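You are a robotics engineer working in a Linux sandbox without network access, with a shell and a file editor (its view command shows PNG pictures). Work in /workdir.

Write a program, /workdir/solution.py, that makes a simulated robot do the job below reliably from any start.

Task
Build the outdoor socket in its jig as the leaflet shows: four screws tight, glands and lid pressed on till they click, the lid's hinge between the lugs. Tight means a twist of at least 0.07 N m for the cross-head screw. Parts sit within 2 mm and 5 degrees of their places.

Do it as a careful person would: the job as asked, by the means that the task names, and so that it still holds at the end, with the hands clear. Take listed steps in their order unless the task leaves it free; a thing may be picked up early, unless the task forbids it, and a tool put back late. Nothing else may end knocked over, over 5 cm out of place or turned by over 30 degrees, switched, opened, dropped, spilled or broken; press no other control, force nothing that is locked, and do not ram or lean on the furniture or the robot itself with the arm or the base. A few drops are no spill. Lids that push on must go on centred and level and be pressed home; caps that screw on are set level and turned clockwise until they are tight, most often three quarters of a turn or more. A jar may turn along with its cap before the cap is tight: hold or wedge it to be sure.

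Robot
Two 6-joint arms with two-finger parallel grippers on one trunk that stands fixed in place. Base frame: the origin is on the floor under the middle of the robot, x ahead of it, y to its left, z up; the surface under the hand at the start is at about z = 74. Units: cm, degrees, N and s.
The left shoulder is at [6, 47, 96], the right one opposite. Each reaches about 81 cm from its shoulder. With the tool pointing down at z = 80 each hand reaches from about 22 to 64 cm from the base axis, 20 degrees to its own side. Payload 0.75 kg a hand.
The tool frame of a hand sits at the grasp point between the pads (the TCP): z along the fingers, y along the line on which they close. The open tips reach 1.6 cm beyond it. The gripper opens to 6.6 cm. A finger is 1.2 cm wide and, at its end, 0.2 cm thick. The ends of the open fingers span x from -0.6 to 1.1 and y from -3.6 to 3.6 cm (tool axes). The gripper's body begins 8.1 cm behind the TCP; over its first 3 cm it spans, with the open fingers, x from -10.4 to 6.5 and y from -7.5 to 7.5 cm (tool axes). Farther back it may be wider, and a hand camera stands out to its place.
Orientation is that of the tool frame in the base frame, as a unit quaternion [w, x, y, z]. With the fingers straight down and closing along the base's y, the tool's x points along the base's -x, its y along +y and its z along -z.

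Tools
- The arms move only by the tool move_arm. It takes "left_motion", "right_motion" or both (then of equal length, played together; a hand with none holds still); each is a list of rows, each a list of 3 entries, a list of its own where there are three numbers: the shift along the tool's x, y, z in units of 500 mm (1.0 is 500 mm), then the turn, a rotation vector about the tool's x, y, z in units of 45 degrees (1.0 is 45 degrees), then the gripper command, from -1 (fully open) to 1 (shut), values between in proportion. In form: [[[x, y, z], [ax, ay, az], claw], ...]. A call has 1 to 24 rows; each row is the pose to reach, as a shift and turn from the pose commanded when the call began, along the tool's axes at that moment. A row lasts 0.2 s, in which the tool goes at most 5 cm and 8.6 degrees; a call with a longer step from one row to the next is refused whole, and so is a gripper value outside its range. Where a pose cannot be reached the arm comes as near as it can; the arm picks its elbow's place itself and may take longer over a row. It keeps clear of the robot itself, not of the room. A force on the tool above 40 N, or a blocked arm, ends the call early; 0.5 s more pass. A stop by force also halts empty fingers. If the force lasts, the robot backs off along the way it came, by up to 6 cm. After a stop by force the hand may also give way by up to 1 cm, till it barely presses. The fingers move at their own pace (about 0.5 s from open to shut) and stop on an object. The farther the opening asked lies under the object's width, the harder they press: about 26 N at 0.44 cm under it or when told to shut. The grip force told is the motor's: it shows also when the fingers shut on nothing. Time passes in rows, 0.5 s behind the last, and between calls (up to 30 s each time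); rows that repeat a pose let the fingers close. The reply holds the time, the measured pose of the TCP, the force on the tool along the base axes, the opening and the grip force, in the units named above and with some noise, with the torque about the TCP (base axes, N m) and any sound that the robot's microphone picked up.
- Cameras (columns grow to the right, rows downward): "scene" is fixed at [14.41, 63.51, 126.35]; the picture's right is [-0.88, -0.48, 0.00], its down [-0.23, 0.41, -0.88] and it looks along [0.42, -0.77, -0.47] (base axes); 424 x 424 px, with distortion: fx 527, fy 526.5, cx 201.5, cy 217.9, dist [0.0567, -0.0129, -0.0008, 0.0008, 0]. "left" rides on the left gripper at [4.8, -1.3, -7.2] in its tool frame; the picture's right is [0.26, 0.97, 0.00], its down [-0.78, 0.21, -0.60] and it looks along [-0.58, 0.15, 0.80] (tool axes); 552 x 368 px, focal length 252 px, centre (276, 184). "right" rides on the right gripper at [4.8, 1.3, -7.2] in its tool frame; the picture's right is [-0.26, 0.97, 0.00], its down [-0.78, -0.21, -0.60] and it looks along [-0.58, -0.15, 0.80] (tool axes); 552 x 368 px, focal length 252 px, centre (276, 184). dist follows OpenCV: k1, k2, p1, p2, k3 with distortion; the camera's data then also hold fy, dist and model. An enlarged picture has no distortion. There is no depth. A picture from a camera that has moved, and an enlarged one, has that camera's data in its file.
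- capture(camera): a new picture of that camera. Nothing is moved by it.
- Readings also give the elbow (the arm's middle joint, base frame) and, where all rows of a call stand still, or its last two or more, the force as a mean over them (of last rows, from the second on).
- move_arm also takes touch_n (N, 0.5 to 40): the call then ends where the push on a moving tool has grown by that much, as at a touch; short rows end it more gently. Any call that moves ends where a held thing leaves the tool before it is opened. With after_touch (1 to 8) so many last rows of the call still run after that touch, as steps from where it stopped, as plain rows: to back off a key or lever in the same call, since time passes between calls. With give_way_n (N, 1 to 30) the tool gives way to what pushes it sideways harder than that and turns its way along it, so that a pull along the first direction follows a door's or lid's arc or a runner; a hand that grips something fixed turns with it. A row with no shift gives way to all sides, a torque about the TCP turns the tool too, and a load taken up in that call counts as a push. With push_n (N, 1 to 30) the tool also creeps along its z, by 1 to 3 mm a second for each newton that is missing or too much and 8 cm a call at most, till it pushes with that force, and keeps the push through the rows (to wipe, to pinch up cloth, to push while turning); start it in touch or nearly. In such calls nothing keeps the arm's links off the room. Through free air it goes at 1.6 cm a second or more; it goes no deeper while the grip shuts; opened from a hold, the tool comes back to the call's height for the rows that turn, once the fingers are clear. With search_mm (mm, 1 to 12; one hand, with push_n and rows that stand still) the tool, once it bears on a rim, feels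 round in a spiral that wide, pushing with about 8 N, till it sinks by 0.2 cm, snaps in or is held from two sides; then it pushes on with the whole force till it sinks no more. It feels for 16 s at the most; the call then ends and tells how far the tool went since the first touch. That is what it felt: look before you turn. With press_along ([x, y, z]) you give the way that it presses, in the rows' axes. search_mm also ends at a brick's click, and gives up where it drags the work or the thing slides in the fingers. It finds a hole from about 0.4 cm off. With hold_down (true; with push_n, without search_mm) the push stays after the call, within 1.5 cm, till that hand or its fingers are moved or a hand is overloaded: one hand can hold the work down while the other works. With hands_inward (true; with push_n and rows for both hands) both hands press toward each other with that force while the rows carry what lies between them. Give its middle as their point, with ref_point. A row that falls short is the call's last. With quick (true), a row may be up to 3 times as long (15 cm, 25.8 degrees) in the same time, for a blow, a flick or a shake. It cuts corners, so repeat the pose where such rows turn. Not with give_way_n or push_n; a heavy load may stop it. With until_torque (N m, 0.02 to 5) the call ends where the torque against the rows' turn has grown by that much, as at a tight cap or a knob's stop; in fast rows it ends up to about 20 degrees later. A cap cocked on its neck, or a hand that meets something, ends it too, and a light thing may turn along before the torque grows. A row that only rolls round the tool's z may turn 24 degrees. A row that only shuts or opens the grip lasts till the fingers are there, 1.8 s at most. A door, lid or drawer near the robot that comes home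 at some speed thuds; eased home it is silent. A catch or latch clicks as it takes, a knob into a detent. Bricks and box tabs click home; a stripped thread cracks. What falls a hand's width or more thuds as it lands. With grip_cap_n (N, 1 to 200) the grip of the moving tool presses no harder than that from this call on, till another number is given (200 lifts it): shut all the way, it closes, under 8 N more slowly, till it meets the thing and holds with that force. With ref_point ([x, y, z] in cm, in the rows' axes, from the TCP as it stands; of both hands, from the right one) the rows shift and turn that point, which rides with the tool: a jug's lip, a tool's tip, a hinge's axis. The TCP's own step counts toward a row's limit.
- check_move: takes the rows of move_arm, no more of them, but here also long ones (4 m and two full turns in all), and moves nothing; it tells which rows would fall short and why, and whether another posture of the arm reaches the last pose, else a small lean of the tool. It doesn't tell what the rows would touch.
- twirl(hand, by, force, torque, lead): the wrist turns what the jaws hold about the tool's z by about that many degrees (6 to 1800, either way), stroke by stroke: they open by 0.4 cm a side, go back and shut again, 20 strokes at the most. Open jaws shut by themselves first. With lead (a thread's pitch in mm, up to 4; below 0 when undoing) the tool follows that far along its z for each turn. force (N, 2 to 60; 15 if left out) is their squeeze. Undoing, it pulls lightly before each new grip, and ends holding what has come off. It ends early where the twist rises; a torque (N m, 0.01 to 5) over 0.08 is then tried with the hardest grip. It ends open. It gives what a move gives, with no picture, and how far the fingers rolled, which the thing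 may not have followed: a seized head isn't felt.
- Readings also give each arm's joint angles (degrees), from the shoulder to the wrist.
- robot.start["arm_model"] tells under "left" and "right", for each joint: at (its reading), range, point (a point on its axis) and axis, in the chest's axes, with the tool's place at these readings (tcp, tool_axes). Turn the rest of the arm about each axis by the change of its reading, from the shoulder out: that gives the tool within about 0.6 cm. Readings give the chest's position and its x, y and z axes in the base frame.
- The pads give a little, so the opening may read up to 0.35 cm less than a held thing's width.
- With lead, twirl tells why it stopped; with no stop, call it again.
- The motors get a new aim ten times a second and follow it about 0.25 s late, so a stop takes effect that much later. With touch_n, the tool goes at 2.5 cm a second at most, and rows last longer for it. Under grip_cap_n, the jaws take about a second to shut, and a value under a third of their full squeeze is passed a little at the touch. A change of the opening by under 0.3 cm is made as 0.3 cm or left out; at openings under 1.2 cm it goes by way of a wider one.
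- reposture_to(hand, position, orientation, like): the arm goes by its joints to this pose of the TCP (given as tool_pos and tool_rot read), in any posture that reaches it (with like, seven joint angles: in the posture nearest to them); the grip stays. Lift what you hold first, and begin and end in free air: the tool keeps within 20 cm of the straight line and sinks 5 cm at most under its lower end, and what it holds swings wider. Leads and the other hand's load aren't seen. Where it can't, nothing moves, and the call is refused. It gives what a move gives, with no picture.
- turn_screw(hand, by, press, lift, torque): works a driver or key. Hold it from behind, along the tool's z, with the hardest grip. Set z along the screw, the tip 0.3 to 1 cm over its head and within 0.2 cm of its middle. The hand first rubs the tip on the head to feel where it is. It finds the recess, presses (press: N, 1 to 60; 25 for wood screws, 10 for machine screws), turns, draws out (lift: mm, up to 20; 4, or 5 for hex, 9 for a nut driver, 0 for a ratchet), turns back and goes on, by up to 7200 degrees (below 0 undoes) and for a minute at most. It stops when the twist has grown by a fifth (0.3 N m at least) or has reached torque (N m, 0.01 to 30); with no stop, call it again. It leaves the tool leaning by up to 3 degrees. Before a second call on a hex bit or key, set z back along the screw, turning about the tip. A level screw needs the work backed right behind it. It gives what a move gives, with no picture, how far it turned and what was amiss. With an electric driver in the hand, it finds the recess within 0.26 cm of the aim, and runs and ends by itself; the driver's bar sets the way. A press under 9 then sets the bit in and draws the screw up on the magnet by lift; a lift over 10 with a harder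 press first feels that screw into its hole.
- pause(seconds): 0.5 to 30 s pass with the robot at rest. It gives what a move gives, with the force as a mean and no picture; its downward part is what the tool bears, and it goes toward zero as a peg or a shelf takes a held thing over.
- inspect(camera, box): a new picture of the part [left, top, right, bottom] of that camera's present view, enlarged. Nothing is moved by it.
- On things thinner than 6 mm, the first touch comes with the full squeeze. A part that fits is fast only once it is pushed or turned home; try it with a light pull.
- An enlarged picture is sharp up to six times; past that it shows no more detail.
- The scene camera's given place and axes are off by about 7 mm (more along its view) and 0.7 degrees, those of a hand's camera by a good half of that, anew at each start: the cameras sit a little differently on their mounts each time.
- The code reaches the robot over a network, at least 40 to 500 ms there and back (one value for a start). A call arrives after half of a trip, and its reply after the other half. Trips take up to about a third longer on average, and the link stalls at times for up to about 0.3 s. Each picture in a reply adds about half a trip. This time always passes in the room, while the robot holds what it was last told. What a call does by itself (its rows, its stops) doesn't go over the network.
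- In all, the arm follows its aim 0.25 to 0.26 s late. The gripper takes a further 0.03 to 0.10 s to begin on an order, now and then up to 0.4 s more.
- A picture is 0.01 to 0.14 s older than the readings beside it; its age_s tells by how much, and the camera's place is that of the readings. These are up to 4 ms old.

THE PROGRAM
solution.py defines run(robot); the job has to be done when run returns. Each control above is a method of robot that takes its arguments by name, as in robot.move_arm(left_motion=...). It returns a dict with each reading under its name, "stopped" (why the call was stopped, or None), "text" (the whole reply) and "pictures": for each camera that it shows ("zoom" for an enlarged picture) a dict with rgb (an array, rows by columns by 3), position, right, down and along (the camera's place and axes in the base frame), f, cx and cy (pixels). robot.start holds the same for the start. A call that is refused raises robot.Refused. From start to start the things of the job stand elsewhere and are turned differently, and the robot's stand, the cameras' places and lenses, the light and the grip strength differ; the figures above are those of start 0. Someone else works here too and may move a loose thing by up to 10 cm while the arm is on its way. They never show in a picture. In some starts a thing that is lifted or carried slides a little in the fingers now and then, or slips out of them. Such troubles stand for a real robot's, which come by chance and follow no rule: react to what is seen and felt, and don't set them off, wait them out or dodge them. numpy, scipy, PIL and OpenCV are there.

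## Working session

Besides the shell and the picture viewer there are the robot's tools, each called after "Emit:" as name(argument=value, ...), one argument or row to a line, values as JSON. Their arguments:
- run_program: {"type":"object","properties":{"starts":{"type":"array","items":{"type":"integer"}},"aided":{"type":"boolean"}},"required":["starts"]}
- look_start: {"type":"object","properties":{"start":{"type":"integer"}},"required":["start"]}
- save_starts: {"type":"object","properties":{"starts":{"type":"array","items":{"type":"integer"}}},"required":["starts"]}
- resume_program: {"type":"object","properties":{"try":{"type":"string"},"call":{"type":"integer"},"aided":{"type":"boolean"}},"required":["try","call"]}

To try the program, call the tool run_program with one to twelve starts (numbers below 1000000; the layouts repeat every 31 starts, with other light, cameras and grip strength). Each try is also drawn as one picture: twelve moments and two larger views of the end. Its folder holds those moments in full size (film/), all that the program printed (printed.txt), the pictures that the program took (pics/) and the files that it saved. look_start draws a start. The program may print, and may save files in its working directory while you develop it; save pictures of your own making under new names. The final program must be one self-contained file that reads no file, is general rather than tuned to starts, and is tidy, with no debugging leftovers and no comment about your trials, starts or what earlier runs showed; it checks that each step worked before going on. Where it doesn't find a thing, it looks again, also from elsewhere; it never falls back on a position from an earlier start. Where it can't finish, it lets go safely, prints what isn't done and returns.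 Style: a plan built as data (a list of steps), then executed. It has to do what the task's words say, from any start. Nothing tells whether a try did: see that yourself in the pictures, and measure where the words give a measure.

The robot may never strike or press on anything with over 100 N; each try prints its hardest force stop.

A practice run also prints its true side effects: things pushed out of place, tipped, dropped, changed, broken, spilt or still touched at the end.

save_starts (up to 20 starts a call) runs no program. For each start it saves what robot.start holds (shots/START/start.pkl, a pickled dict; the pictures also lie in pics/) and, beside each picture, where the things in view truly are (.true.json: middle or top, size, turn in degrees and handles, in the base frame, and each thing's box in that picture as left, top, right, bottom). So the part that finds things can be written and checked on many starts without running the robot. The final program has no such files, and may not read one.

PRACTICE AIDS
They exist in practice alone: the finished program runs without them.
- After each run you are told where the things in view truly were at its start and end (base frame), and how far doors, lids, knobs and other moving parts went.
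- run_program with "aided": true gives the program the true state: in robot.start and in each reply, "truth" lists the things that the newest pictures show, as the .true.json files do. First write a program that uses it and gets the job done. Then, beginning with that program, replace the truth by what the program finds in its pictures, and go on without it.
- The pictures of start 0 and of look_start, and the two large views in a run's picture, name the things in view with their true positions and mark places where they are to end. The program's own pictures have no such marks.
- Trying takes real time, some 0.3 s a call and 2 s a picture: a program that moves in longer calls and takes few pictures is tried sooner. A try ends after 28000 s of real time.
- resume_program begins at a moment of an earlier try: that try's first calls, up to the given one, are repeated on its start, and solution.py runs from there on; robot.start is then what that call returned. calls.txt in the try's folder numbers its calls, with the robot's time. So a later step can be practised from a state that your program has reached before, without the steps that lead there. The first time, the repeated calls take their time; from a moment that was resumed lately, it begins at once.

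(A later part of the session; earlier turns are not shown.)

```bash
cd /workdir; cat src/60_cell.py src/70_eyes.py
```

```text
# ---------------------------------------------------------------- the bench

class Thing:
    """Something on the bench.  `height` is that of its origin where it is first found.

    It looks the same again after a turn by `period`; 0 stands for any turn.
    """

    def __init__(self, name, shape, height, colour=None, period=360):
        self.name, self.shape, self.height = name, shape, height
        self.colour, self.period = colour, period
        self.radius = norm(shape.points - shape.centre, axis=1).max()
        self.T = None
        self.fixed, self.pad, self.focus = False, 0.0, shape.points
        self.hold([])
        spots = np.vstack([np.linspace(s.a, s.b, 9).reshape(-1, 3) for s in shape.solids])
        self.spots = spots[np.unique((spots / min(1.5, self.radius / 2)).round(), axis=0, return_index=True)[1]]

    @property
    def middle(self):
        return apply(self.T, self.shape.centre)

    def hold(self, pairs):
        """Notes the things that come with this one, each with its place; it is known by their looks too."""
        self.holds = pairs
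        self.look = Shape(self.shape.solids + [s.moved(place) for t, place in pairs for s in t.shape.solids],
                          self.shape.marks + [m.moved(place) for t, place in pairs for m in t.shape.marks])

    def put(self, T):
        """Notes where the thing lies, and with it all that comes with it."""
        self.T = T
        for thing, place in self.holds:
            thing.T = None if T is None else T @ place


class Grip:
    """A way to hold a part: the fingers' ends meet it at height z, `ahead` and `aside` of its axis.

    The fingers come with `opening`.  At the seat they let go with `loose`, from `drop` above it.
    """

    def __init__(self, width, opening, z, heading, lean, flipped, ahead, aside, cost):
        R = pointing(heading, lean) @ rot(Z * 180 * flipped)
        self.T = pose(rot(Z * heading) @ (ahead, aside, z) - R @ TIP, R)
        self.width, self.opening, self.lean, self.flipped = width, opening, lean, flipped
        self.loose, self.drop = opening, 0.0
        self.cost = cost + lean / 60 + 0.12 * ahead


def grips(width, opening, z, headings, leans, aheads=(0,), asides=(0,), plain=0.0, cost=0.0):
    """All of these grips.  `plain` is the further cost of a hand whose camera is on the robot's side."""
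    return [Grip(width, opening, z, heading, lean, flipped, ahead, aside, cost + (not flipped) * plain)
            for heading in headings for lean in leans for flipped in (True, False) for ahead in aheads
            for aside in asides if ahead <= lean / 10]


def past(solids, ways):
    """The grips whose fingers keep off these solids of the part while they shut."""
    shape = Shape(solids)
    return [g for g in ways if all(shape.distance(apply(g.T, hand_cloud(opening, 1)[:, :3])).min() > 0.3
                                   for opening in (g.width, (g.width + g.opening) / 2, g.opening))]


class Part(Thing):
    """A part of the socket.  `seat` is its place in the jig; it comes there along its axis from `lift` away."""

    def __init__(self, name, shape, height, colour, period, seat, lift, ways, squeeze=200, gap=0.15):
        super().__init__(name, shape, height, colour, period)
        self.seat, self.lift, self.grips, self.squeeze, self.gap = seat, lift, ways, squeeze, gap
        self.round = shape in (GLAND, SCREW)

    def alike(self, T):
        """The poses that are as good as T."""
        return [T @ turned(Z * a) for a in np.arange(0, 360, 7.5 if self.round else self.period)]

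    def ease(self, play, drops=(0.0,)):
        """Has the fingers open by no more than `play` at the seat, and stop where they still keep off the box."""
        for grip in self.grips:
            grip.loose = grip.width + play
            cloud = apply(grip.T, np.vstack([hand_cloud(w, 1)[:, :3] for w in (grip.width, grip.loose)]))
            grip.drop = next((d for d in drops if BOX.distance(apply(self.seat, cloud + Z * d)).min() > 0.12), drops[-1])


@functools.lru_cache(maxsize=32)
def hand_cloud(opening, sign):
    """Balls (x, y, z, radius) that cover the gripper, in the tool's frame."""
    balls = []
    for back in np.r_[0:4.6:0.3, 5, 5.8, 7]:
        xs = np.linspace(max(-0.11 - 0.36 * back, -2.8), 0.86 + 0.205 * back + 0.8 * (back > 4.6), 3)
        ys = np.linspace(min(0.1 * back, 0.6), min(0.23 + 0.432 * back, 2.7), 2 + (back > 1.5))
        balls += [(x, s * (opening / 2 + y), 1.6 - back, 0) for x in xs for s in (-1, 1) for y in ys]
    balls += [(x, y, z, 0.8) for x in (-1.6, 2.4) for y in np.linspace(-7, 7, 11) for z in (-7.4, -8.8)]
    balls += [(x, y, z, 1.0) for x, z in ((-6, -8.9), (-7.9, -8.9), (-9.7, -8.9), (-10.6, -10.6), (-10, -12.8), (-7, -12.8))
              for y in (-2, 0, 2)]
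    balls += [(-1, 0, z, 4.2) for z in (-11.5, -14.5, -17.5, -20)] + [(5, 1.3 * sign, -7.7, 2.0)]
    return np.array(balls)


class Bench:
    """The two arms among the things, and how they get about without touching any."""

    def __init__(self, robot):
        self.robot = robot
        self.left, self.right = self.arms = Arm(robot, 'left'), Arm(robot, 'right')
        leans, sides = (0, 8, 15, 22, 29, 36, 44, 52), (0, 90, 180, 270)
        around = range(0, 360, 10)
        self.jig = Thing('jig', JIG, PLATE, 'dark', 90)
        self.stand = Thing('stand', STAND, TABLE + 1.3, 'brown')
        self.driver = Thing('electric driver', DRIVER, TABLE + 0.6, 'blue')
        self.driver.pad, self.driver.focus = 0.3, DRIVER.points[DRIVER.points[:, 2] < 12]
        self.block = Thing('tool block', BLOCK, TABLE + 7)
        self.bore = Thing('hole in the tool block', BORE, TABLE + 7, period=0)
        self.rest = Thing('gasket rest', REST, TABLE + 1.3)
        self.rest.pad = 0.15
        self.box = Part('box', BOX, TABLE, 'white', 180, np.eye(4), 7.2,
                        grips(6.0, OPEN, 3.9, sides, leans, (0, 0.8), plain=0.6))
        self.strip = Part('terminal strip', STRIP, TABLE, 'white', 180, pose(Z * 0.3), 6.5,
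                          grips(1.6, 2.8, 1.0, (0, 180), leans, (0, 0.7, 1.1)) + grips(3.4, 4.6, 0.6, (90, 270), leans), gap=0.1)
        nut = [g for z, cost in ((0.6, 0), (0.72, 0.6), (0.84, 1.6))
               for g in grips(2.28, 3.0, z, (0,), (30, 37, 44, 51, 58, 64), (0.13,), cost=cost)]
        self.glands = [Part(side + ' gland', GLAND, TABLE + 1.3, 'white', 60, pose((0, 3 * s, GLAND_HEIGHT), rot(X * -90 * s)),
                            2.2, nut, gap=0.05) for side, s in (('right', -1), ('left', 1))]
        self.gasket = Part('gasket', GASKET, TABLE + 1.3, 'dark', 90, pose(Z * BOX_HEIGHT), 2.5,
                           grips(0.42, 1.5, -0.15, sides, leans, asides=(-2.8, 2.8), plain=0.3), 10)
        self.insert = Part('insert', INSERT, TABLE + 2.9, 'blue', 360, pose(Z * (BOX_HEIGHT + 0.2)), 4.8,
                           past(INSERT.solids[3:], grips(4.62, 5.8, 0.75, around, leans, plain=0.3)))
        self.lid = Part('lid', LID, TABLE, 'blue', 360, pose(Z * FLANGE), 3.0,
                        past(LID.solids[1:], grips(5.3, OPEN, 0.35, around, leans, plain=0.3)), gap=0.0)
        self.strip.ease(0.25, np.arange(0, 4, 0.1))
        self.gasket.ease(1.0, np.arange(0.2, 1, 0.05))
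        for gland in self.glands:
            gland.ease(0.35)
        head = [g for g in grips(0.9, 2.0, -0.4, (0,), leans[1:-1]) if not g.flipped]
        self.screws = [Part('screw %d' % (k + 1), SCREW, TABLE + 2.2, None, 0, pose((HOLE * sx, HOLE * sy, FLANGE + 0.8)),
                            2.6, head, 12, gap=0.1) for k, (sx, sy) in enumerate([(1, 1), (1, -1), (-1, 1), (-1, -1)])]
        for screw in self.screws:
            screw.ease(0.5, (0.4,))
        self.stand.hold([(t, pose(p)) for t, p in zip(self.glands + self.screws, GLAND_PLACES + SCREW_PLACES)])
        self.driver.hold([(self.block, pose(Z * BORE_DEPTH))])
        self.gasket.hold([(self.rest, np.eye(4))])
        self.things = [self.jig, self.stand, self.driver, self.box, self.insert, self.lid, self.gasket, self.strip,
                       *self.glands, *self.screws, self.block, self.rest]

    def other(self, arm):
        return self.left if arm is self.right else self.right

    def placed(self, *but):
        """The things that are known to lie somewhere."""
        return [t for t in self.things if t.T is not None and t not in but and all(t is not arm.held for arm in self.arms)]

    @staticmethod
    def balls(arm, q, opening, carried=True):
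        T = arm.tool(q)
        elbow, wrist = arm.links(q)[1][2:4] + arm.shift
        cloud = hand_cloud(round(opening, 1), arm.sign)
        parts = [np.c_[apply(T, cloud[:, :3]), cloud[:, 3]], np.c_[np.linspace(wrist, elbow, 7)[1:], np.full(6, 4.5)]]
        if carried and arm.held:
            parts.append(np.c_[apply(T @ arm.grip, arm.held.spots), np.full(len(arm.held.spots), 0.3)])
        return np.vstack(parts)

    @staticmethod
    def room(balls, obstacles, tips=True):
        """The least gap between the balls and the table, the back of the bench, the trunk or an obstacle."""
        P, r = balls[:, :3], balls[:, 3]
        low = P[:, 2] - TABLE - r + (not tips) * (r == 0) * 5
        back, trunk = BACK + 0.3 * (P[:, 2] - TABLE) - P[:, 0] - r, (P[:, ::2] - TRUNK).max(1) - r
        gap = min(low.min(), back.min(), trunk.min(), 5.0)
        for thing in obstacles:
            near = norm(P - thing.middle, axis=1) < thing.radius + thing.pad + r + max(gap, 0)
            if near.any():
                gap = min(gap, (thing.shape.distance(apply(inv(thing.T), P[near])) - r[near]).min() - thing.pad)
        return gap

    def crowding(self, arm, path, margin, limit):
        """By how much the arm comes nearer to anything than `margin` (less at both ends); counted up to `limit`."""
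        obstacles = self.placed()
        other = self.other(arm)
        theirs = cKDTree(self.balls(other, other.q, other.width)[:, :3])

        def gap(q):
            balls = self.balls(arm, q, arm.width)
            return min(self.room(balls, obstacles), (theirs.query(balls[::4, :3])[0] - balls[::4, 3]).min() - 6)

        ends = [(q, gap(q)) for q in (path[0], path[-1])]
        worst = 0.0
        for q in path[1:-1:3] + path[2:-1:3] + path[3:-1:3]:
            worst = max(worst, min([margin] + [g - 0.25 + 0.08 * np.abs(q - end).max() for end, g in ends]) - gap(q))
            if worst > limit:
                break
        return worst

    @staticmethod
    def leg(start, end):
        """Joint angles from one posture to another.  The forearm does not roll while the wrist is nearly straight."""
        count = int(np.abs((end - start) * (1, 1, 0.7, 0.4, 0.4, 0.3)).max() / 1.6) + 1
        path = np.linspace(start, end, count + 1)[1:]
        share = np.cumsum(np.clip(np.abs(path[:, 4]) - 12, 0.01, 12))
        path[:, 3::2] = start[3::2] + np.outer(share / share[-1], (end - start)[3::2])
        return list(path)

    def paths(self, arm, goal, margin):
        """Paths of joint angles to a posture: those with room to spare, and after them the least narrow ones."""
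        narrow, limit = [], 0.5
        for route in self.routes(arm, goal):
            if any(q is None for q in route):
                continue
            path = [arm.q]
            for q in route:
                path += self.leg(path[-1], q)
            lack = self.crowding(arm, path, margin, limit)
            if lack == 0:
                yield path
            elif lack < limit:
                narrow, limit = [path] + narrow, lack
        yield from narrow

    def exits(self, arm, q):
        """Postures a short straight way off this one, first those that have most room on the way."""
        T, obstacles, found = arm.tool(q), self.placed(), []
        for way in [-T[:3, 2], *unit(np.array([w for w in itertools.product((0, -1, 1), (0, -1, 1), (1, 0)) if any(w)]))]:
            stops = [arm.solve(pose(way * d) @ T, q) for d in (0.6, 1.2, 2.5, 4)]
            if all(p is not None and np.abs(p - q).max() < 45 for p in stops):
                gaps = [min(self.room(self.balls(arm, p, arm.width), obstacles), 2.5) for p in stops]
                found.append((np.dot(gaps, (4, 2, 1, 1)) + 0.3 * way[2], stops[-1]))
        return [p for _, p in sorted(found, key=lambda f: -f[0])] or [q]

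    def routes(self, arm, goal):
        """Ways to a posture, the plainest first: each is a list of postures to pass."""
        def raised(q, reach):
            T = arm.tool(q)
            inward = unit((arm.shoulder - T[:3, 3]) * (1, 1, 0))
            return arm.solve(pose((Z * draw.uniform(0, 1) + inward * draw.uniform(0, 0.7)) * reach) @ T, q)

        yield [goal]
        ends, draw = [self.exits(arm, q) for q in (arm.q, goal)], np.random.default_rng(0)
        yield [ends[0][0], ends[1][0], goal]
        for k in range(400):
            first, last = (exits[min(draw.geometric(0.5), len(exits)) - 1] for exits in ends)
            middle = [raised(q, min(4 + k / 3, 22)) for q in (first, last)]
            if k > 50 and k % 2:
                via = (first + last) / 2 + draw.normal(size=6) * (15, 15, 15, 35, 25, 35) - (0, 18, 0, 0, 0, 0)
                middle.insert(1, np.clip(via, JOINT_LOW + 5, JOINT_HIGH - 5))
            yield [first, *middle, last, goal]

    def travel(self, arm, T, margin=2.0):
        """Takes the hand to a pose or a posture through free air."""
        goal = arm.solve(T) if T.ndim == 2 else T
        if goal is None:
            raise Trouble('the %s arm does not reach where it should' % arm.side)
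        other = self.other(arm)
        if norm(other.T[:3, 3] - arm.tool(goal)[:3, 3]) < 32 and not other.held:
            self.park(other)
        for path in itertools.islice(self.paths(arm, goal, margin), 9):
            if arm.allowed(path[:0:-len(path) // 20 - 1][::-1]):
                stopped = arm.follow(path[1:2] + path[2:-3:2] + path[max(len(path) - 3, 2):], rest=2)
                if stopped:
                    raise Trouble('the %s arm was stopped on its way: %s' % (arm.side, stopped))
                return
        raise Trouble('there is no free way for the %s arm' % arm.side)

    def park(self, arm):
        T = pose((28, -30 * arm.sign, 106), pointing(20 * arm.sign, 5))
        if norm(arm.off(T)) > 4:
            self.travel(arm, T)

# ---------------------------------------------------------------- looking

# Where a hand goes to look over the bench: side, TCP, heading and lean.
LOOKOUTS = [('right', (33, -12, 105), 0, 0), ('right', (36, -27, 106), 0, 0), ('left', (33, 12, 105), 0, 0),
            ('left', (38, 25, 104), 0, 0), ('right', (42, -8, 103), 10, 8), ('left', (46, 12, 103), -10, 8),
            ('right', (26, -14, 106), 0, -10), ('left', (25, 20, 106), 0, -10), ('left', (34, 4, 102), -30, 10),
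            ('right', (34, -4, 102), 35, 10), ('right', (32, -24, 105), -25, 5), ('left', (34, 26, 104), 25, 5)]
SURE = 0.62      # share of its outline that a thing must show


def colour_masks(rgb, table):
    """Which pixels are blue, white, dark or brown beside the table's wood."""
    c = np.log(rgb + 8)
    c -= np.median(c[table], 0)
    cool, light, green = c[..., 2] - c[..., 0], c[..., 1], c[..., 2] - c[..., 1]
    blue = (cool > 1.0) & (green > 0.55)
    return {'blue': blue, 'white': (cool > 0.22) & (light > -0.55) & ~blue,
            'dark': (cool > 0) & (light < -0.55) & ~blue,
            'brown': (light < -0.5) & (c[..., 0] - light > 0.03) & (cool < 0.45)}


class Eyes(Bench):
    """Finds the things in the pictures of the hands' cameras."""

    def __init__(self, robot):
        super().__init__(robot)
        for arm in self.arms:
            arm.lens = Picture(robot.start['pictures'][arm.side])
            arm.camera = inv(arm.reading) @ arm.lens.T
            self.calibrate(arm, arm.lens)

    @staticmethod
    def calibrate(arm, pic):
        """Finds how the camera sits on the hand from the outline of the fingers."""
        fit = refine(pic, make_fingers(arm.width), inv(arm.camera), prior=spread(0.6, 1.0, 0.8, 1.0),
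                     widths=(12, 8, 4, 2, 1, 0.8), spacing=2)
        if fit.score > 0.5:
            arm.camera = inv(fit.T)

    def snap(self, arm, points=None, margin=0.5):
        """A new picture, enlarged on these points."""
        box = np.r_[0, 0, arm.lens.size]
        if points is not None:
            C = apply(inv(arm.T @ arm.camera), points)
            u = np.clip(arm.lens.pixels(C), 0, arm.lens.size)
            half = (u.max(0) - u.min(0)) / 2 + margin * arm.lens.f / max(C[:, 2].mean(), 3)
            half = np.clip((half / arm.lens.size).max(), 1 / 12, 0.5) * arm.lens.size
            middle = np.clip((u.max(0) + u.min(0)) / 2, half, arm.lens.size - half)
            box = np.r_[middle - half, middle + half]
        return Picture(self.robot.inspect(camera=arm.side, box=[int(round(v)) for v in box])['pictures']['zoom'])

    def around(self, arm, thing, T):
        """The shapes that may hide a thing at T or lie behind it, in the camera's frame."""
        view = inv(arm.T @ arm.camera)
        shapes = [(make_fingers(round(arm.width, 2)), inv(arm.camera))]
        sight = apply(view @ T, thing.shape.centre)
        things = [(t, t.T) for t in self.placed(*(t for t, _ in thing.holds))]
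        for t, place in things + [(a.held, a.T @ a.grip) for a in self.arms if a.held]:
            centre = apply(view @ place, t.shape.centre)
            spans = np.degrees(t.radius / norm(centre) + thing.radius / norm(sight))
            if t is not thing and angle_between(centre, sight) < 1.2 * spans:
                shapes.append((t.shape, view @ place))
        return shapes

    def match(self, arm, pic, thing, guesses, reach, prior):
        """The pose within `reach` of one of the guesses that suits the picture best, in the camera's frame."""
        view = inv(arm.T @ arm.camera)
        scale = pic.f / max(apply(view @ guesses[0], thing.shape.centre)[2], 3)
        grain = float(np.clip(0.03 * thing.radius * scale, 1, 6))
        fine = max(0.028 * scale, 1.2)
        others = self.around(arm, thing, guesses[0])
        starts = [(view @ T, view @ T) for T in guesses]
        width = max(0.6 * reach * scale, 2)
        if width > 2.5 * grain or len(guesses) > 3:
            starts = sweep(pic, thing.look, [T for T, _ in starts], reach * scale, others, grain, keep=3)
            width = 2.2 * grain
        widths = np.geomspace(width, max(0.6 * grain, 1), 3)
        fits = [(refine(pic, thing.look, T, others, prior, mean, widths), mean) for T, mean in starts]
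        if not fits:
            return Fit(view @ guesses[0])
        best, mean = max(fits, key=lambda f: f[0].score * f[0].count / (f[0].count + 15))
        best = refine(pic, thing.look, best.T, others, prior, mean, (max(0.35 * grain, fine), fine), spacing=3)
        if len(guesses) > 1 and best.score > 0.4:
            quarters = [best.T @ turned(Z * a) for a in range(0, thing.period, 90)]
            best = max([refine(pic, thing.look, T, others, prior, T, (2 * fine, fine), 3) for T in quarters],
                       key=lambda f: f.evidence, default=best)
        whole = pic.pixels(apply(best.T, thing.spots))
        hidden = cast(others, pic.rays(whole))[0] < apply(best.T, thing.shape.centre)[2] - thing.radius
        best.shown = np.mean(pic.holds(whole) & ~hidden)
        return best

    @staticmethod
    def anchor(arm, thing, fit, height=None):
        """Corrects the hand's pose by a thing that lies level at a known height, and a loose thing's pose by it."""
        seen = arm.T @ arm.camera @ fit.T
        arm.sighted = arm.q
        if thing.fixed:
            error = thing.T[:3, :3] @ seen[:3, :3].T
            arm.tilt = (error if thing.period else swing(seen[:3, 2], thing.T[:3, 2])) @ arm.tilt
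            arm.shift += thing.T[:3, 3] - (arm.T @ arm.camera @ fit.T)[:3, 3]
        else:
            arm.tilt = swing(seen[:3, 2], Z) @ arm.tilt
            arm.shift[2] += (thing.T[2, 3] if height is None else height) - (arm.T @ arm.camera @ fit.T)[2, 3]
            thing.put(levelled(arm.T @ arm.camera @ fit.T))

    def locate(self, arm, thing, slack=0.0, turn=0.0, sure=SURE):
        """Looks at a thing that should lie within `slack` cm and `turn` degrees of where it is thought to."""
        cm, degrees = arm.doubt()
        reach = 2 * cm + slack + np.radians(degrees) * norm(thing.middle - arm.T[:3, 3])
        pic = self.snap(arm, apply(thing.T, thing.look.points), reach + 0.2)
        yaws = np.arange(-(turn // 8), turn // 8 + 1) * 8 if thing.period else [0]
        prior = spread(reach / 2, reach / 2 if thing.period else 0.02, degrees, degrees + turn / 2)
        fit = self.match(arm, pic, thing, [thing.T @ turned(Z * a) for a in yaws], reach, prior)
        found = fit.score > (sure if thing.period else 0.4) and fit.count > 40
        if found and not thing.period:
            thing.T = pose((arm.T @ arm.camera @ fit.T)[:3, 3], thing.T)
        elif found:
            self.anchor(arm, thing, fit)
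        return found

    def regard(self, arm, slack=0.1, turn=1.0):
        """Looks how the part lies in the fingers."""
        thing, T = arm.held, arm.T @ arm.grip
        pic = self.snap(arm, apply(T, thing.focus), 0.7)
        fit = self.match(arm, pic, thing, [T], 2 * slack, spread(slack, slack, turn, turn))
        if fit.score < SURE:
            moved = self.match(arm, pic, thing, [T], 0.8, spread(0.4, 0.4, 8, 8))
            if moved.evidence > fit.evidence + 0.08 * fit.count:
                fit = moved
        found = fit.score > SURE - 0.1 and fit.count > 40
        if found:
            arm.grip = arm.camera @ fit.T
        return found

    def spots(self, arm, pic, thing):
        """Places on the bench where the picture has a patch of the thing's colour and size."""
        view, cell = inv(arm.T @ arm.camera), 0.5
        grid = np.stack(np.meshgrid(np.arange(20, BACK, cell), np.arange(-44, 44, cell), indexing='ij'), -1)

        def pixels(z):
            return pic.pixels(apply(view, np.dstack([grid, np.full(grid.shape[:2], z)])))

        rays = pic.rays(np.mgrid[2:pic.size[1]:4, 2:pic.size[0]:4].reshape(2, -1).T[:, ::-1])
        hidden = cast([(make_fingers(round(arm.width, 2)), inv(arm.camera))] +
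                      [(t.shape, view @ t.T) for t in self.placed(thing) if t.colour], rays)[2] >= 0
        hidden = cv2.dilate(hidden.reshape((pic.size[1] + 1) // 4, -1).astype(np.uint8), np.ones((3, 3)))
        hidden = cv2.resize(hidden, tuple(pic.size), interpolation=cv2.INTER_NEAREST) > 0
        u = pixels(TABLE)
        u = u[pic.holds(u)].astype(int)
        u = u[~hidden[u[:, 1], u[:, 0]]]
        if len(u) < 50:
            return []
        mask = colour_masks(pic.smooth, (u[:, 1], u[:, 0]))[thing.colour] & ~hidden
        body = thing.shape.solids[0].points
        u = pixels(thing.height + body[:, 2].mean()).astype(np.float32)
        top = cv2.remap(mask.astype(np.float32), u[..., 0], u[..., 1], cv2.INTER_LINEAR)
        size = np.sqrt(np.prod(np.ptp(body[:, :2], axis=0))) / cell
        top = cv2.morphologyEx(top, cv2.MORPH_CLOSE, np.ones((int(min(size, 10)) | 1,) * 2), borderValue=0)
        patch = cv2.GaussianBlur(top, (0, 0), 0.35 * size) - 0.8 * cv2.GaussianBlur(top, (0, 0), 0.9 * size)
        found = []
        while len(found) < 5 and patch.max() > 0.09:
            place = grid[np.unravel_index(patch.argmax(), patch.shape)]
            patch[norm(grid - place, axis=2) < max(size * cell, 3)] = 0
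            found.append(flat(*place, thing.height))
        return found

    @staticmethod
    def spun(thing, T, step):
        """The pose T turned about its own axis in all the ways that look different."""
        return [T @ turned(Z * a) for a in np.arange(0, thing.period or 1, step)]

    def likely(self, arm, pic, thing):
        """Poses at which a wide picture may show the thing, the best first."""
        fits = [self.match(arm, pic, thing, self.spun(thing, T, 12), 1 + 0.4 * thing.radius, spread(3, 1.5, 3, 10))
                for T in self.spots(arm, pic, thing)]
        fits = sorted((f for f in fits if f.shown > 0.6 and f.score > 0.4), key=lambda f: -f.score)
        return [arm.T @ arm.camera @ f.T for f in fits[:2]]

    def discover(self, arm, pic, thing):
        """Looks for a thing in a wide picture, and makes sure of it in an enlarged one."""
        for T in self.likely(arm, pic, thing):
            close = self.snap(arm, apply(T, thing.shape.points), 1.2)
            fit = self.match(arm, close, thing, self.spun(thing, T, 10), 1.0, spread(3, 3, 1 + arm.doubt()[1], 10))
            seen = arm.T @ arm.camera @ fit.T
            upright = angle_between(seen[:3, 2], Z) < 10 and abs(seen[2, 3] - thing.height) < 3.5
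            if fit.score > SURE and fit.shown > 0.6 and upright:
                fit.T = fit.T @ turned(Z * (wrap(yaw_of(seen), thing.period) - yaw_of(seen)))
                self.anchor(arm, thing, fit, thing.height)
                return True
        return False

    def search(self, things, lookouts=LOOKOUTS):
        """Looks over the bench from one place after another till all of these things are found."""
        for side, position, heading, lean in lookouts:
            if all(t.T is not None for t in things):
                return
            arm = getattr(self, side)
            self.travel(arm, pose(position, pointing(heading, lean)))
            pic = self.snap(arm)
            if self.jig.fixed and self.in_view(arm, self.jig):
                self.locate(arm, self.jig, sure=0.55)
            for thing in things:
                if thing.T is None and self.discover(arm, pic, thing) and thing is self.jig:
                    self.square_up(arm)
        lost = [t.name for t in things if t.T is None]
        if lost:
            raise Trouble('could not find the ' + ', the '.join(lost))

    def square_up(self, arm):
        """Takes the jig, which is bolted square to the bench, as the measure of all directions."""
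        turn = rot(Z * -wrap(yaw_of(self.jig.T), 90))
        arm.tilt = turn @ arm.tilt
        self.jig.T = pose(arm.T[:3, 3] + turn @ (self.jig.T - arm.T)[:3, 3])
        self.jig.fixed = True

    @staticmethod
    def in_view(arm, thing):
        C = apply(inv(arm.T @ arm.camera), thing.middle)
        return C[2] > 5 and arm.lens.holds(arm.lens.pixels(C), 0)
```

```bash
cd /workdir; cat src/80_hands.py src/83_driver.py src/85_job.py src/88_plan.py
```

```text
# ---------------------------------------------------------------- picking up and setting down

RELAYS = [(x, y) for x in (29, 32, 35, 38, 41, 44) for y in range(-18, 19, 3)]


class Hands(Eyes):
    """Picks parts up, and passes them from hand to hand or from grip to grip by way of the table."""

    def risk(self, arm, part, grip, T, obstacles, seated=False):
        """How awkward it is for an arm to hold a part at T, coming down its axis; inf if it cannot."""
        drop, lift, opening = (grip.drop, part.lift, grip.loose) if seated else (0, 3.0, grip.opening)
        q = arm.solve(T @ pose(Z * drop) @ grip.T, spare=2)
        above = None if q is None else arm.solve(T @ pose(Z * lift) @ grip.T, q, spare=2)
        if above is None or np.abs(above - q).max() > 45:
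            return np.inf
        balls = np.vstack([self.balls(arm, p, opening, False) for p in (q, above)])
        tips, body = (self.room(balls[which], obstacles, False) for which in (balls[:, 3] == 0, balls[:, 3] > 0))
        if tips < part.gap or body < 0:
            return np.inf
        cramp = min(np.min(np.minimum(p - JOINT_LOW, JOINT_HIGH - p) / (1, 1, 2, 2, 1, 2)) for p in (q, above))
        straight = min(abs(q[4]), abs(above[4]))
        near = 0.3 / (min(tips, 2) - part.gap + 0.2) + 1 / (min(body, 2.5) + 0.3) - 0.35
        return near + 3 / min(cramp, 15) + max(20 - straight, 0) / 10 + seated * max(45 - q[2], 0) / 20 + 2 * drop ** 2

    def choices(self, part, poses, seated=False):
        """Each (risk, arm, grip, pose) with which the part can be held in one of these poses, the best first."""
        obstacles = self.placed(part)
        found = [(self.risk(arm, part, grip, T, obstacles, seated) + grip.cost / 2, arm, grip, T)
                 for arm in self.arms for T in poses for grip in part.grips]
        return sorted((f for f in found if f[0] < np.inf), key=lambda f: f[0])

    def relays(self, part):
        """Free places on the table that both hands reach."""
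        def space(place):
            ball = np.array([[*place, TABLE + 5, 0]])
            return min([6.0] + [t.shape.distance(apply(inv(t.T), ball[:, :3] - Z * h))[0] - part.radius
                                for t in self.placed(part) for h in (4.5, 2)])

        def rank(place):
            far = max(norm(arm.shoulder[:2] - place) for arm in self.arms)
            return max(far - 56, 0) + 2 * (6 - space(place)) + 0.05 * norm(part.T[:2, 3] - place)

        best = []
        for place in sorted(RELAYS, key=rank):
            if space(place) > 1.5 and all(norm(np.subtract(place, p)) > 5 for p in best):
                best.append(place)
        return [flat(*place, TABLE - part.shape.low[2]) for place in best[:4]]

    def plan(self, part):
        """The next move with a part: the arm, the grip, the pose to bring it to, and whether that is its seat."""
        seats = part.alike(self.jig.T @ part.seat)
        if not part.round:
            seats = seats[:1]
        firsts = self.choices(part, part.alike(part.T))
        lasts = self.choices(part, seats, True)
        if not firsts or not lasts:
            raise Trouble('no grip will do for the ' + part.name)
        ends = {}
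        for risk, arm, grip, T in lasts:
            ends.setdefault((arm, grip), (risk, T))
        plans = [(risk + ends[arm, grip][0], arm, grip, T, ends[arm, grip][1], True)
                 for risk, arm, grip, T in firsts if (arm, grip) in ends]
        best = min(plans, key=lambda p: p[0], default=(np.inf,))
        starts = {}
        for risk, arm, grip, T in firsts:
            starts.setdefault((arm, grip), (risk, T))
        obstacles = self.placed(part)

        def cheapest(options, poses, bound):
            """The best of these ways to hold the part that also works in one of the poses."""
            found = (bound,)
            for (arm, grip), (risk, T) in options.items():
                for place in poses if risk + grip.cost / 2 + 0.35 < found[0] else ():
                    total = risk + grip.cost / 2 + self.risk(arm, part, grip, place, obstacles)
                    if total < found[0]:
                        found = (total, arm, grip, T, place)
            return found

        for place in self.relays(part) if part.colour else ():
            for yaw in np.arange(0, 1 if part.round else part.period, 15):
                poses = part.alike(place @ turned(Z * yaw))[::2 if part.round else 1]
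                onward = cheapest(ends, poses, best[0] - firsts[0][0] - 0.5)
                there = cheapest(starts, poses, best[0] - onward[0] - 0.2) if len(onward) > 1 else ()
                if len(there) > 1:
                    best = (there[0] + onward[0] + 0.2, *there[1:], False)
        if len(best) == 1:
            raise Trouble('there is no way to bring the %s to its place' % part.name)
        _, arm, grip, start, goal, last = best
        grip.cost += 0.3                       # so that another one gets its turn if this one fails
        grip = copy.copy(grip)
        grip.T = inv(part.T) @ start @ grip.T
        return arm, grip, goal @ inv(start) @ part.T, last

    def carrier(self, part):
        """The stand if the part is on it, else the part itself."""
        return self.stand if any(held is part for held, _ in self.stand.holds) else part

    def holder(self, thing):
        return next((arm for arm in self.arms if arm.held is thing), None)

    def pick(self, arm, part, grip):
        """Takes hold of a part and lifts it.  Gives False if it lies elsewhere than was thought."""
        def above(height):
            return part.T @ grip.T @ pose(-Z * height / math.cos(math.radians(grip.lean)))

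        depth = part.shape.high[2] - apply(grip.T, TIP)[2]
        before = part.T
        hover = above(depth + 2.5)
        arm.jaws(grip.opening)
        self.travel(arm, hover if arm.solve(hover) is not None else pose(Z * 3) @ part.T @ grip.T)
        carrier = self.carrier(part)
        if not (self.locate(arm, carrier, 1.0, 8) and (carrier is part or self.locate(arm, part, 0.4, 8))):
            carrier.put(None)
            return False
        moved = untwist(inv(before) @ part.T)
        if norm(moved[:3]) > 2.5 or abs(moved[5]) > 20 or self.risk(arm, part, grip, part.T, self.placed(part)) == np.inf:
            return False
        for _ in range(4):
            arm.go(above(depth + 0.6), rest=2)
            if not self.locate(arm, part, 0.1):
                return False
            if norm(arm.off(above(depth + 0.6))) < 0.3:
                break
        goal = part.T @ grip.T
        rise = TABLE + 0.15 - apply(goal, hand_cloud(grip.opening, arm.sign)[:, :3])[:, 2].min()
        if rise > 0.15:
            arm.settle(pose(Z * (rise + 0.15)) @ goal, within=0.15, depth=0.15)
            arm.feel(pose(Z * (rise - 0.15)) @ goal, -Z, 0.6, step=0.12)
        else:
            arm.settle(goal, goal[:3, 2], within=0.15, depth=0.1, tries=8)
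        tool = arm.T
        arm.jaws(0, part.squeeze)
        if abs(arm.width - grip.width + 0.1) > min(0.4, grip.width / 2):
            arm.jaws(grip.opening)
            arm.go(above(depth + 2))
            return False
        arm.held, arm.grip, arm.grasped = part, inv(tool) @ part.T, arm.width
        arm.grip[1, 3] = inv(grip.T)[1, 3]
        for thing in self.things:
            thing.hold([h for h in thing.holds if thing is not part and h[0] is not part])
        arm.go(pose(Z * 3) @ arm.T, step=0.6, rest=2)
        self.regard(arm, 0.15, 2)
        return True

    def release(self, arm, opening):
        part, arm.held = arm.held, None
        part.T = arm.T @ arm.grip
        arm.jaws(opening)
        return part

    def set_down(self, arm, grip, T):
        """Sets the held part on the table."""
        part = arm.held
        self.travel(arm, pose(Z * 3) @ T @ inv(arm.grip))
        self.regard(arm)
        tool, foot = T @ inv(arm.grip), apply(arm.grip, Z * part.shape.low[2])
        arm.go(pose(Z * 1.0) @ tool, step=0.5)
        arm.feel(tool, -Z, 1.2, foot)
        arm.push([np.zeros(3)])
        self.release(arm, grip.opening)
        part.T, part.height = levelled(part.T, T[2, 3]), T[2, 3]
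        arm.go(pose(Z * 3.5) @ arm.T, rest=2)
        if not self.locate(arm, part, 0.5, 8):
            part.put(None)

    def fetch(self, part):
        """Gets a part into a hand that can seat it.  Gives that arm, the grip and the seat."""
        for _ in range(8):
            if not self.holder(part):
                self.search([self.carrier(part)])
                self.errand = self.plan(part)
                if not self.pick(self.errand[0], part, self.errand[1]):
                    continue
            arm, grip, goal, last = self.errand
            if last:
                return arm, grip, goal
            self.set_down(arm, grip, goal)
        raise Trouble('could not get hold of the ' + part.name)

# ---------------------------------------------------------------- the electric driver

DRIVER_GRIPS = [Grip(4.2, 6.0, z, 0, 82, True, 0.4, 0, z / 10) for z in (15.5, 17, 18.5)]


class Driving(Hands):
    """Works the electric driver.  The hand holds it from the side, so that its camera sees the bit."""

    def comfort(self, arm, poses, opening, obstacles):
        """How much room the joints and the hand have in these tool poses; below 0 if they will not do."""
        q, least = arm.solve(poses[0]), 3.0
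        for T in poses:
            q = None if q is None else arm.solve(T, q)
            if q is None:
                return -9.0
            cramp = np.min(np.minimum(q - JOINT_LOW, JOINT_HIGH - q) / (1, 1, 2, 2, 1, 2))
            least = min(least, (cramp - 2) / 4, (abs(q[4]) - 15) / 8, self.room(self.balls(arm, q, opening, False), obstacles))
        return least

    def take_driver(self):
        driver = self.driver

        def poses(grip):
            T = driver.T @ grip.T
            return [T, T @ pose(-Z * 7), pose(Z * 8.5) @ T]

        def merit(arm, grip):
            return self.comfort(arm, poses(grip), grip.opening, self.placed(driver)) - grip.cost

        self.search([driver])
        arm, grip = max(itertools.product(self.arms, DRIVER_GRIPS), key=lambda way: merit(*way))
        arm.jaws(grip.opening)
        self.travel(arm, arm.solve(poses(grip)[1], arm.solve(poses(grip)[0])))
        if not self.locate(arm, driver, 1.0, 8):
            raise Trouble('the driver does not show')
        driver.hold([])
        for back in (5, 3.2):
            arm.go(driver.T @ grip.T @ pose(-Z * back), rest=2)
            self.locate(arm, driver, 0.2)
        T = driver.T @ grip.T
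        arm.settle(T, T[:3, 2], within=0.12, depth=0.12)
        tool, self.at_block = arm.T, (arm.shift.copy(), arm.tilt)
        arm.jaws(0)
        arm.held, arm.grip, arm.grasped = driver, inv(tool) @ driver.T, arm.width
        arm.go(pose(Z * 8.5) @ tool, step=0.7, rest=2)
        self.regard(arm, 0.3, 2)
        return arm

    def stance(self, arm, tip):
        """The driver's pose with its bit at that point, turned so that the arm has most room."""
        def merit(T):
            return self.comfort(arm, [pose(Z * h) @ T @ inv(arm.grip) for h in (0, 5)], arm.width, obstacles) - abs(yaw_of(T)) / 200

        obstacles = self.placed()
        return max((flat(*tip, heading) for heading in range(-60, 91, 10)), key=merit)

# ---------------------------------------------------------------- the job

class Job(Driving):
    """The steps of the leaflet."""

    def survey(self):
        self.search(self.things[:8])

    def sight_jig(self, arm, tool):
        """Corrects the hand's pose by the jig, from a place near `tool` where the held part hides little of it."""
        def merit(T):
            q = arm.solve(T, goal, spare=1)
            if q is None or self.room(self.balls(arm, q, arm.width), self.placed()) < 1.5:
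                return -np.inf
            view = inv(T @ arm.camera)
            points = apply(view @ self.jig.T, self.jig.spots)
            shapes = [(make_fingers(round(arm.width, 2)), inv(arm.camera)), (arm.held.shape, inv(arm.camera) @ arm.grip)]
            shown = arm.lens.holds(arm.lens.pixels(points)) & (cast(shapes, points)[2] < 0)
            return min(shown.mean(), 0.6) - 0.006 * arm.apart(q, goal)

        goal = arm.line(tool, q=arm.solve(tool))[-1]
        views = [pose((x, y, z)) @ tool for x in (-8, -4, -2, 0, 2, 4) for y in (-8, -4, 0, 4, 8) for z in (0, 3)]
        for T in sorted(views, key=merit, reverse=True)[:3]:
            self.travel(arm, arm.solve(T, goal))
            if self.locate(arm, self.jig, sure=0.5):
                return
        raise Trouble('the jig does not show')

    def line_up(self, arm, seat, height, reference, within=0.08):
        """Brings the held part to rest on the axis of its seat, that far from it."""
        part, way, place = arm.held, -seat[:3, 2], inv(reference.T) @ seat
        for attempt in range(6):
            self.regard(arm)
            if not self.locate(arm, reference, sure=0.45):
                raise Trouble('the %s does not show' % reference.name)
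            T, point = reference.T @ place @ pose(Z * height) @ inv(arm.grip), apply(arm.grip, Z * part.shape.low[2])
            off = arm.off(T, point)
            print('  line up', off.round(2), rotvec(arm.T @ inv(T)).round(1))  # DEV
            if arm.near(T, way, point, within * (1.2 + attempt / 4), 0.25) and norm(rotvec(arm.T @ inv(T))) < 1.2:
                return T, point
            arm.settle(T, way, point, within * (1 + attempt / 4))
        raise Trouble('the %s cannot be lined up' % part.name)

    def bring(self, part):
        """Fetches a part and holds it before its seat."""
        arm, grip, seat = self.fetch(part)
        tool = seat @ pose(Z * part.lift) @ inv(arm.grip)
        self.sight_jig(arm, tool)
        self.travel(arm, tool)
        return arm, grip, seat

    def leave(self, arm, grip, seat, away=4.0):
        """Lets go of a part at its seat and backs off."""
        part = self.release(arm, grip.loose)
        part.T, part.fixed = seat, True
        arm.go(pose(seat[:3, 2] * away) @ arm.T, step=0.6, rest=2)
        arm.jaws(OPEN)

    def misfit(self, arm, part, reference):
        """How far a part is seen to lie from its seat: shift and turn in its own axes.  None if it does not show."""
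        if not self.locate(arm, reference, sure=0.45):
            return None
        pic = self.snap(arm, apply(part.T, part.shape.points), 1.0)
        prior = spread(0.3, 0.3, 4, 4) if part.period else spread(0.3, 0.02, 4, 4)
        fit = self.match(arm, pic, part, [part.T], 0.6, prior)
        return untwist(inv(part.T) @ arm.T @ arm.camera @ fit.T) if fit.score > 0.45 else None

    def verify(self, arm, part, reference, across=0.2, up=0.25, tilt=3.0):
        """Makes sure that a part lies in its seat."""
        seat, off = part.T, self.misfit(arm, part, reference)
        print('  misfit', part.name, off)  # DEV
        if off is None:
            raise Trouble('the %s does not show in its place' % part.name)
        if norm(off[:2]) > across or abs(off[2]) > up or norm(off[3:]) > tilt:
            part.T, part.fixed = seat @ twist(off), False
            raise Trouble('the %s does not sit right' % part.name)

    def build_in(self, part):
        """From now on the jig is known by the looks of this part too."""
        self.jig.hold(self.jig.holds + [(part, inv(self.jig.T) @ part.T)])

    def press_home(self, arm, way, point, forces):
        """Pushes ever harder till there is a click."""
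        T = arm.T
        for force in forces:
            arm.push([way * force * k for k in (0.7, 0.85, 1)], point, T)
            print('   press', force, arm.off(T, point).round(2), arm.force.round(1))  # DEV
            if 'snap' in arm.heard:
                break
        arm.push([way * force * k for k in (0.6, 0.3, 0)], point, arm.T)
        return 'snap' in arm.heard

    def seat_box(self):
        arm, grip, seat = self.bring(self.box)
        _, point = self.line_up(arm, seat, 5.9, self.jig, 0.1)
        arm.feel(seat @ inv(arm.grip), -Z, 0.4, point, force=5, step=0.4)
        self.leave(arm, grip, seat)
        self.verify(arm, self.box, self.jig)
        self.build_in(self.box)

    def seat_strip(self):
        arm, grip, seat = self.bring(self.strip)
        self.line_up(arm, seat, 4.0, self.jig, 0.15)
        self.line_up(arm, seat, grip.drop, self.jig, 0.045)
        self.leave(arm, grip, seat, 5.0)
        self.verify(arm, self.strip, self.box, 0.25, 0.4, 6)

    def seat_gland(self, number):
        gland = self.glands[number]
        arm, grip, seat = self.bring(gland)
        _, point = self.line_up(arm, seat, 1.2, self.jig, 0.06)
        way, arm.heard = -seat[:3, 2], ''
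        arm.feel(seat @ inv(arm.grip), way, 0.3, point, force=5)
        if not self.press_home(arm, way, point, (10, 14, 18, 22, 26)):
            arm.go(seat @ pose(Z * gland.lift) @ inv(arm.grip), step=0.4)
            raise Trouble('the %s did not click' % gland.name)
        self.leave(arm, grip, seat, gland.lift)

    def seat_gasket(self):
        arm, grip, seat = self.bring(self.gasket)
        self.line_up(arm, seat, 1.3, self.jig, 0.12)
        self.line_up(arm, seat, grip.drop, self.jig, 0.06)
        self.leave(arm, grip, seat)
        self.verify(arm, self.gasket, self.jig)
        self.build_in(self.gasket)

    def seat_insert(self):
        arm, grip, seat = self.bring(self.insert)
        self.line_up(arm, seat, 3.5, self.jig, 0.2)
        _, point = self.line_up(arm, seat, 1.0, self.jig, 0.05)
        arm.feel(seat @ inv(arm.grip), -Z, 0.3, point, force=4)
        self.leave(arm, grip, seat)
        self.verify(arm, self.insert, self.jig)
        self.build_in(self.insert)

    def seat_screw(self, number):
        screw = self.screws[number]
        arm, grip, seat = self.bring(screw)
        for _ in range(4):
            T, point = self.line_up(arm, seat, 1.45, self.jig, 0.04)
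            if arm.feel(seat @ inv(arm.grip), -Z, 0.0, point, force=2.0, step=0.25) < 0.38:
                break
            arm.go(pose(Z * 0.3) @ T, step=0.4)
        self.leave(arm, grip, seat)
        self.verify(arm, screw, self.jig, 0.22, 0.3, 9)

    def drive(self, number):
        """Runs a screw in till the driver's clutch clicks."""
        screw = self.screws[number]
        arm = self.holder(self.driver) or self.take_driver()
        hole = apply(self.jig.T, screw.seat[:3, 3])
        head = self.stance(arm, hole)
        self.travel(arm, pose(Z * 2) @ head @ inv(arm.grip))
        if self.locate(arm, self.jig, sure=0.45) and self.locate(arm, screw, 0.2):
            head[:2, 3] += np.clip(screw.T[:3, 3] - hole, -0.08, 0.08)[:2]
        _, tip = self.line_up(arm, head, 0.6, self.jig, 0.15)
        T = head @ inv(arm.grip)
        for _ in range(4):
            arm.settle(pose(-Z * 0.1) @ T, point=tip, within=0.08, depth=0.15)
            arm.feel(T, -Z, 1.0, tip, force=1.5)
            if arm.near(T, Z, tip, 0.2, 1.0):
                break
        arm.heard, forces = '', np.linspace(2, 12, 5)
        for _ in range(8):
            arm.push([-Z * force for force in forces], tip, pose(Z * arm.off(T, tip)[2]) @ T, rest=10)
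            forces = [12]
            if 'click' in arm.heard:
                break
        sunk = arm.near(pose(-Z * 0.8) @ T, Z, tip, 0.3, 0.25)
        print('   drive', arm.off(T, tip), arm.force)  # DEV
        arm.push([-Z * 6, -Z * 2], tip)
        unwound = arm.T @ arm.grip @ turned(Z * 3) @ inv(arm.grip)
        arm.go(unwound, step=0.3, rest=2)
        arm.go(pose(Z * 1.8) @ unwound, step=0.25, rest=2)
        if 'click' not in arm.heard or not sunk:
            raise Trouble('%s did not run in tight' % screw.name)
        screw.T = pose(hole - Z * 0.43)

    def stow_driver(self):
        arm = self.holder(self.driver)
        arm.shift, arm.tilt = self.at_block[0].copy(), self.at_block[1]
        self.bore.T = self.block.T
        self.travel(arm, pose(Z * 2.5) @ self.bore.T @ inv(arm.grip))
        if not self.locate(arm, self.bore, 1.2):
            raise Trouble('the hole in the tool block does not show')
        above, tip = self.line_up(arm, self.bore.T, 0.8, self.bore, 0.12)
        self.block.T = self.bore.T
        if arm.feel(pose(-Z * (0.8 + BORE_DEPTH)) @ above, -Z, 0.8, tip, force=3.5, step=0.4) > 1:
            arm.go(above, step=0.5)
            raise Trouble('the driver does not go into the tool block')
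        arm.push([np.zeros(3)])
        self.release(arm, OPEN)
        arm.go(arm.T @ pose(-Z * 7), rest=2)

    def seat_lid(self):
        arm, grip, seat = self.bring(self.lid)
        self.line_up(arm, seat, 1.8, self.jig, 0.15)
        _, point = self.line_up(arm, seat, 0.9, self.jig, 0.05)
        arm.heard = ''
        arm.feel(seat @ inv(arm.grip), -Z, 0.2, point, force=4)
        if not self.press_home(arm, -Z, point, (8, 11, 14, 17, 20)):
            arm.go(seat @ pose(Z * self.lid.lift) @ inv(arm.grip), step=0.4)
            raise Trouble('the lid did not click')
        self.leave(arm, grip, seat)
        self.verify(arm, self.lid, self.jig, 0.25, 0.4, 9)

    def clear_hands(self):
        for arm in self.arms:
            self.park(arm)


# ---------------------------------------------------------------- the plan

PLAN = [
    ('find the jig, the parts and the driver', Job.survey),
    ('set the box into the jig', Job.seat_box),
    ('lay the terminal strip into its pocket', Job.seat_strip),
    ('press in the right gland', Job.seat_gland, 0),
    ('press in the left gland', Job.seat_gland, 1),
    ('lay the gasket on the box', Job.seat_gasket),
    ('set the insert on the gasket', Job.seat_insert),
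    *[('stand screw %d in its hole' % (k + 1), Job.seat_screw, k) for k in range(4)],
    *[('drive screw %d tight' % (k + 1), Job.drive, k) for k in (0, 3, 1, 2)],
    ('put the driver back', Job.stow_driver),
    ('press the lid on', Job.seat_lid),
    ('take the hands clear', Job.clear_hands),
]
```

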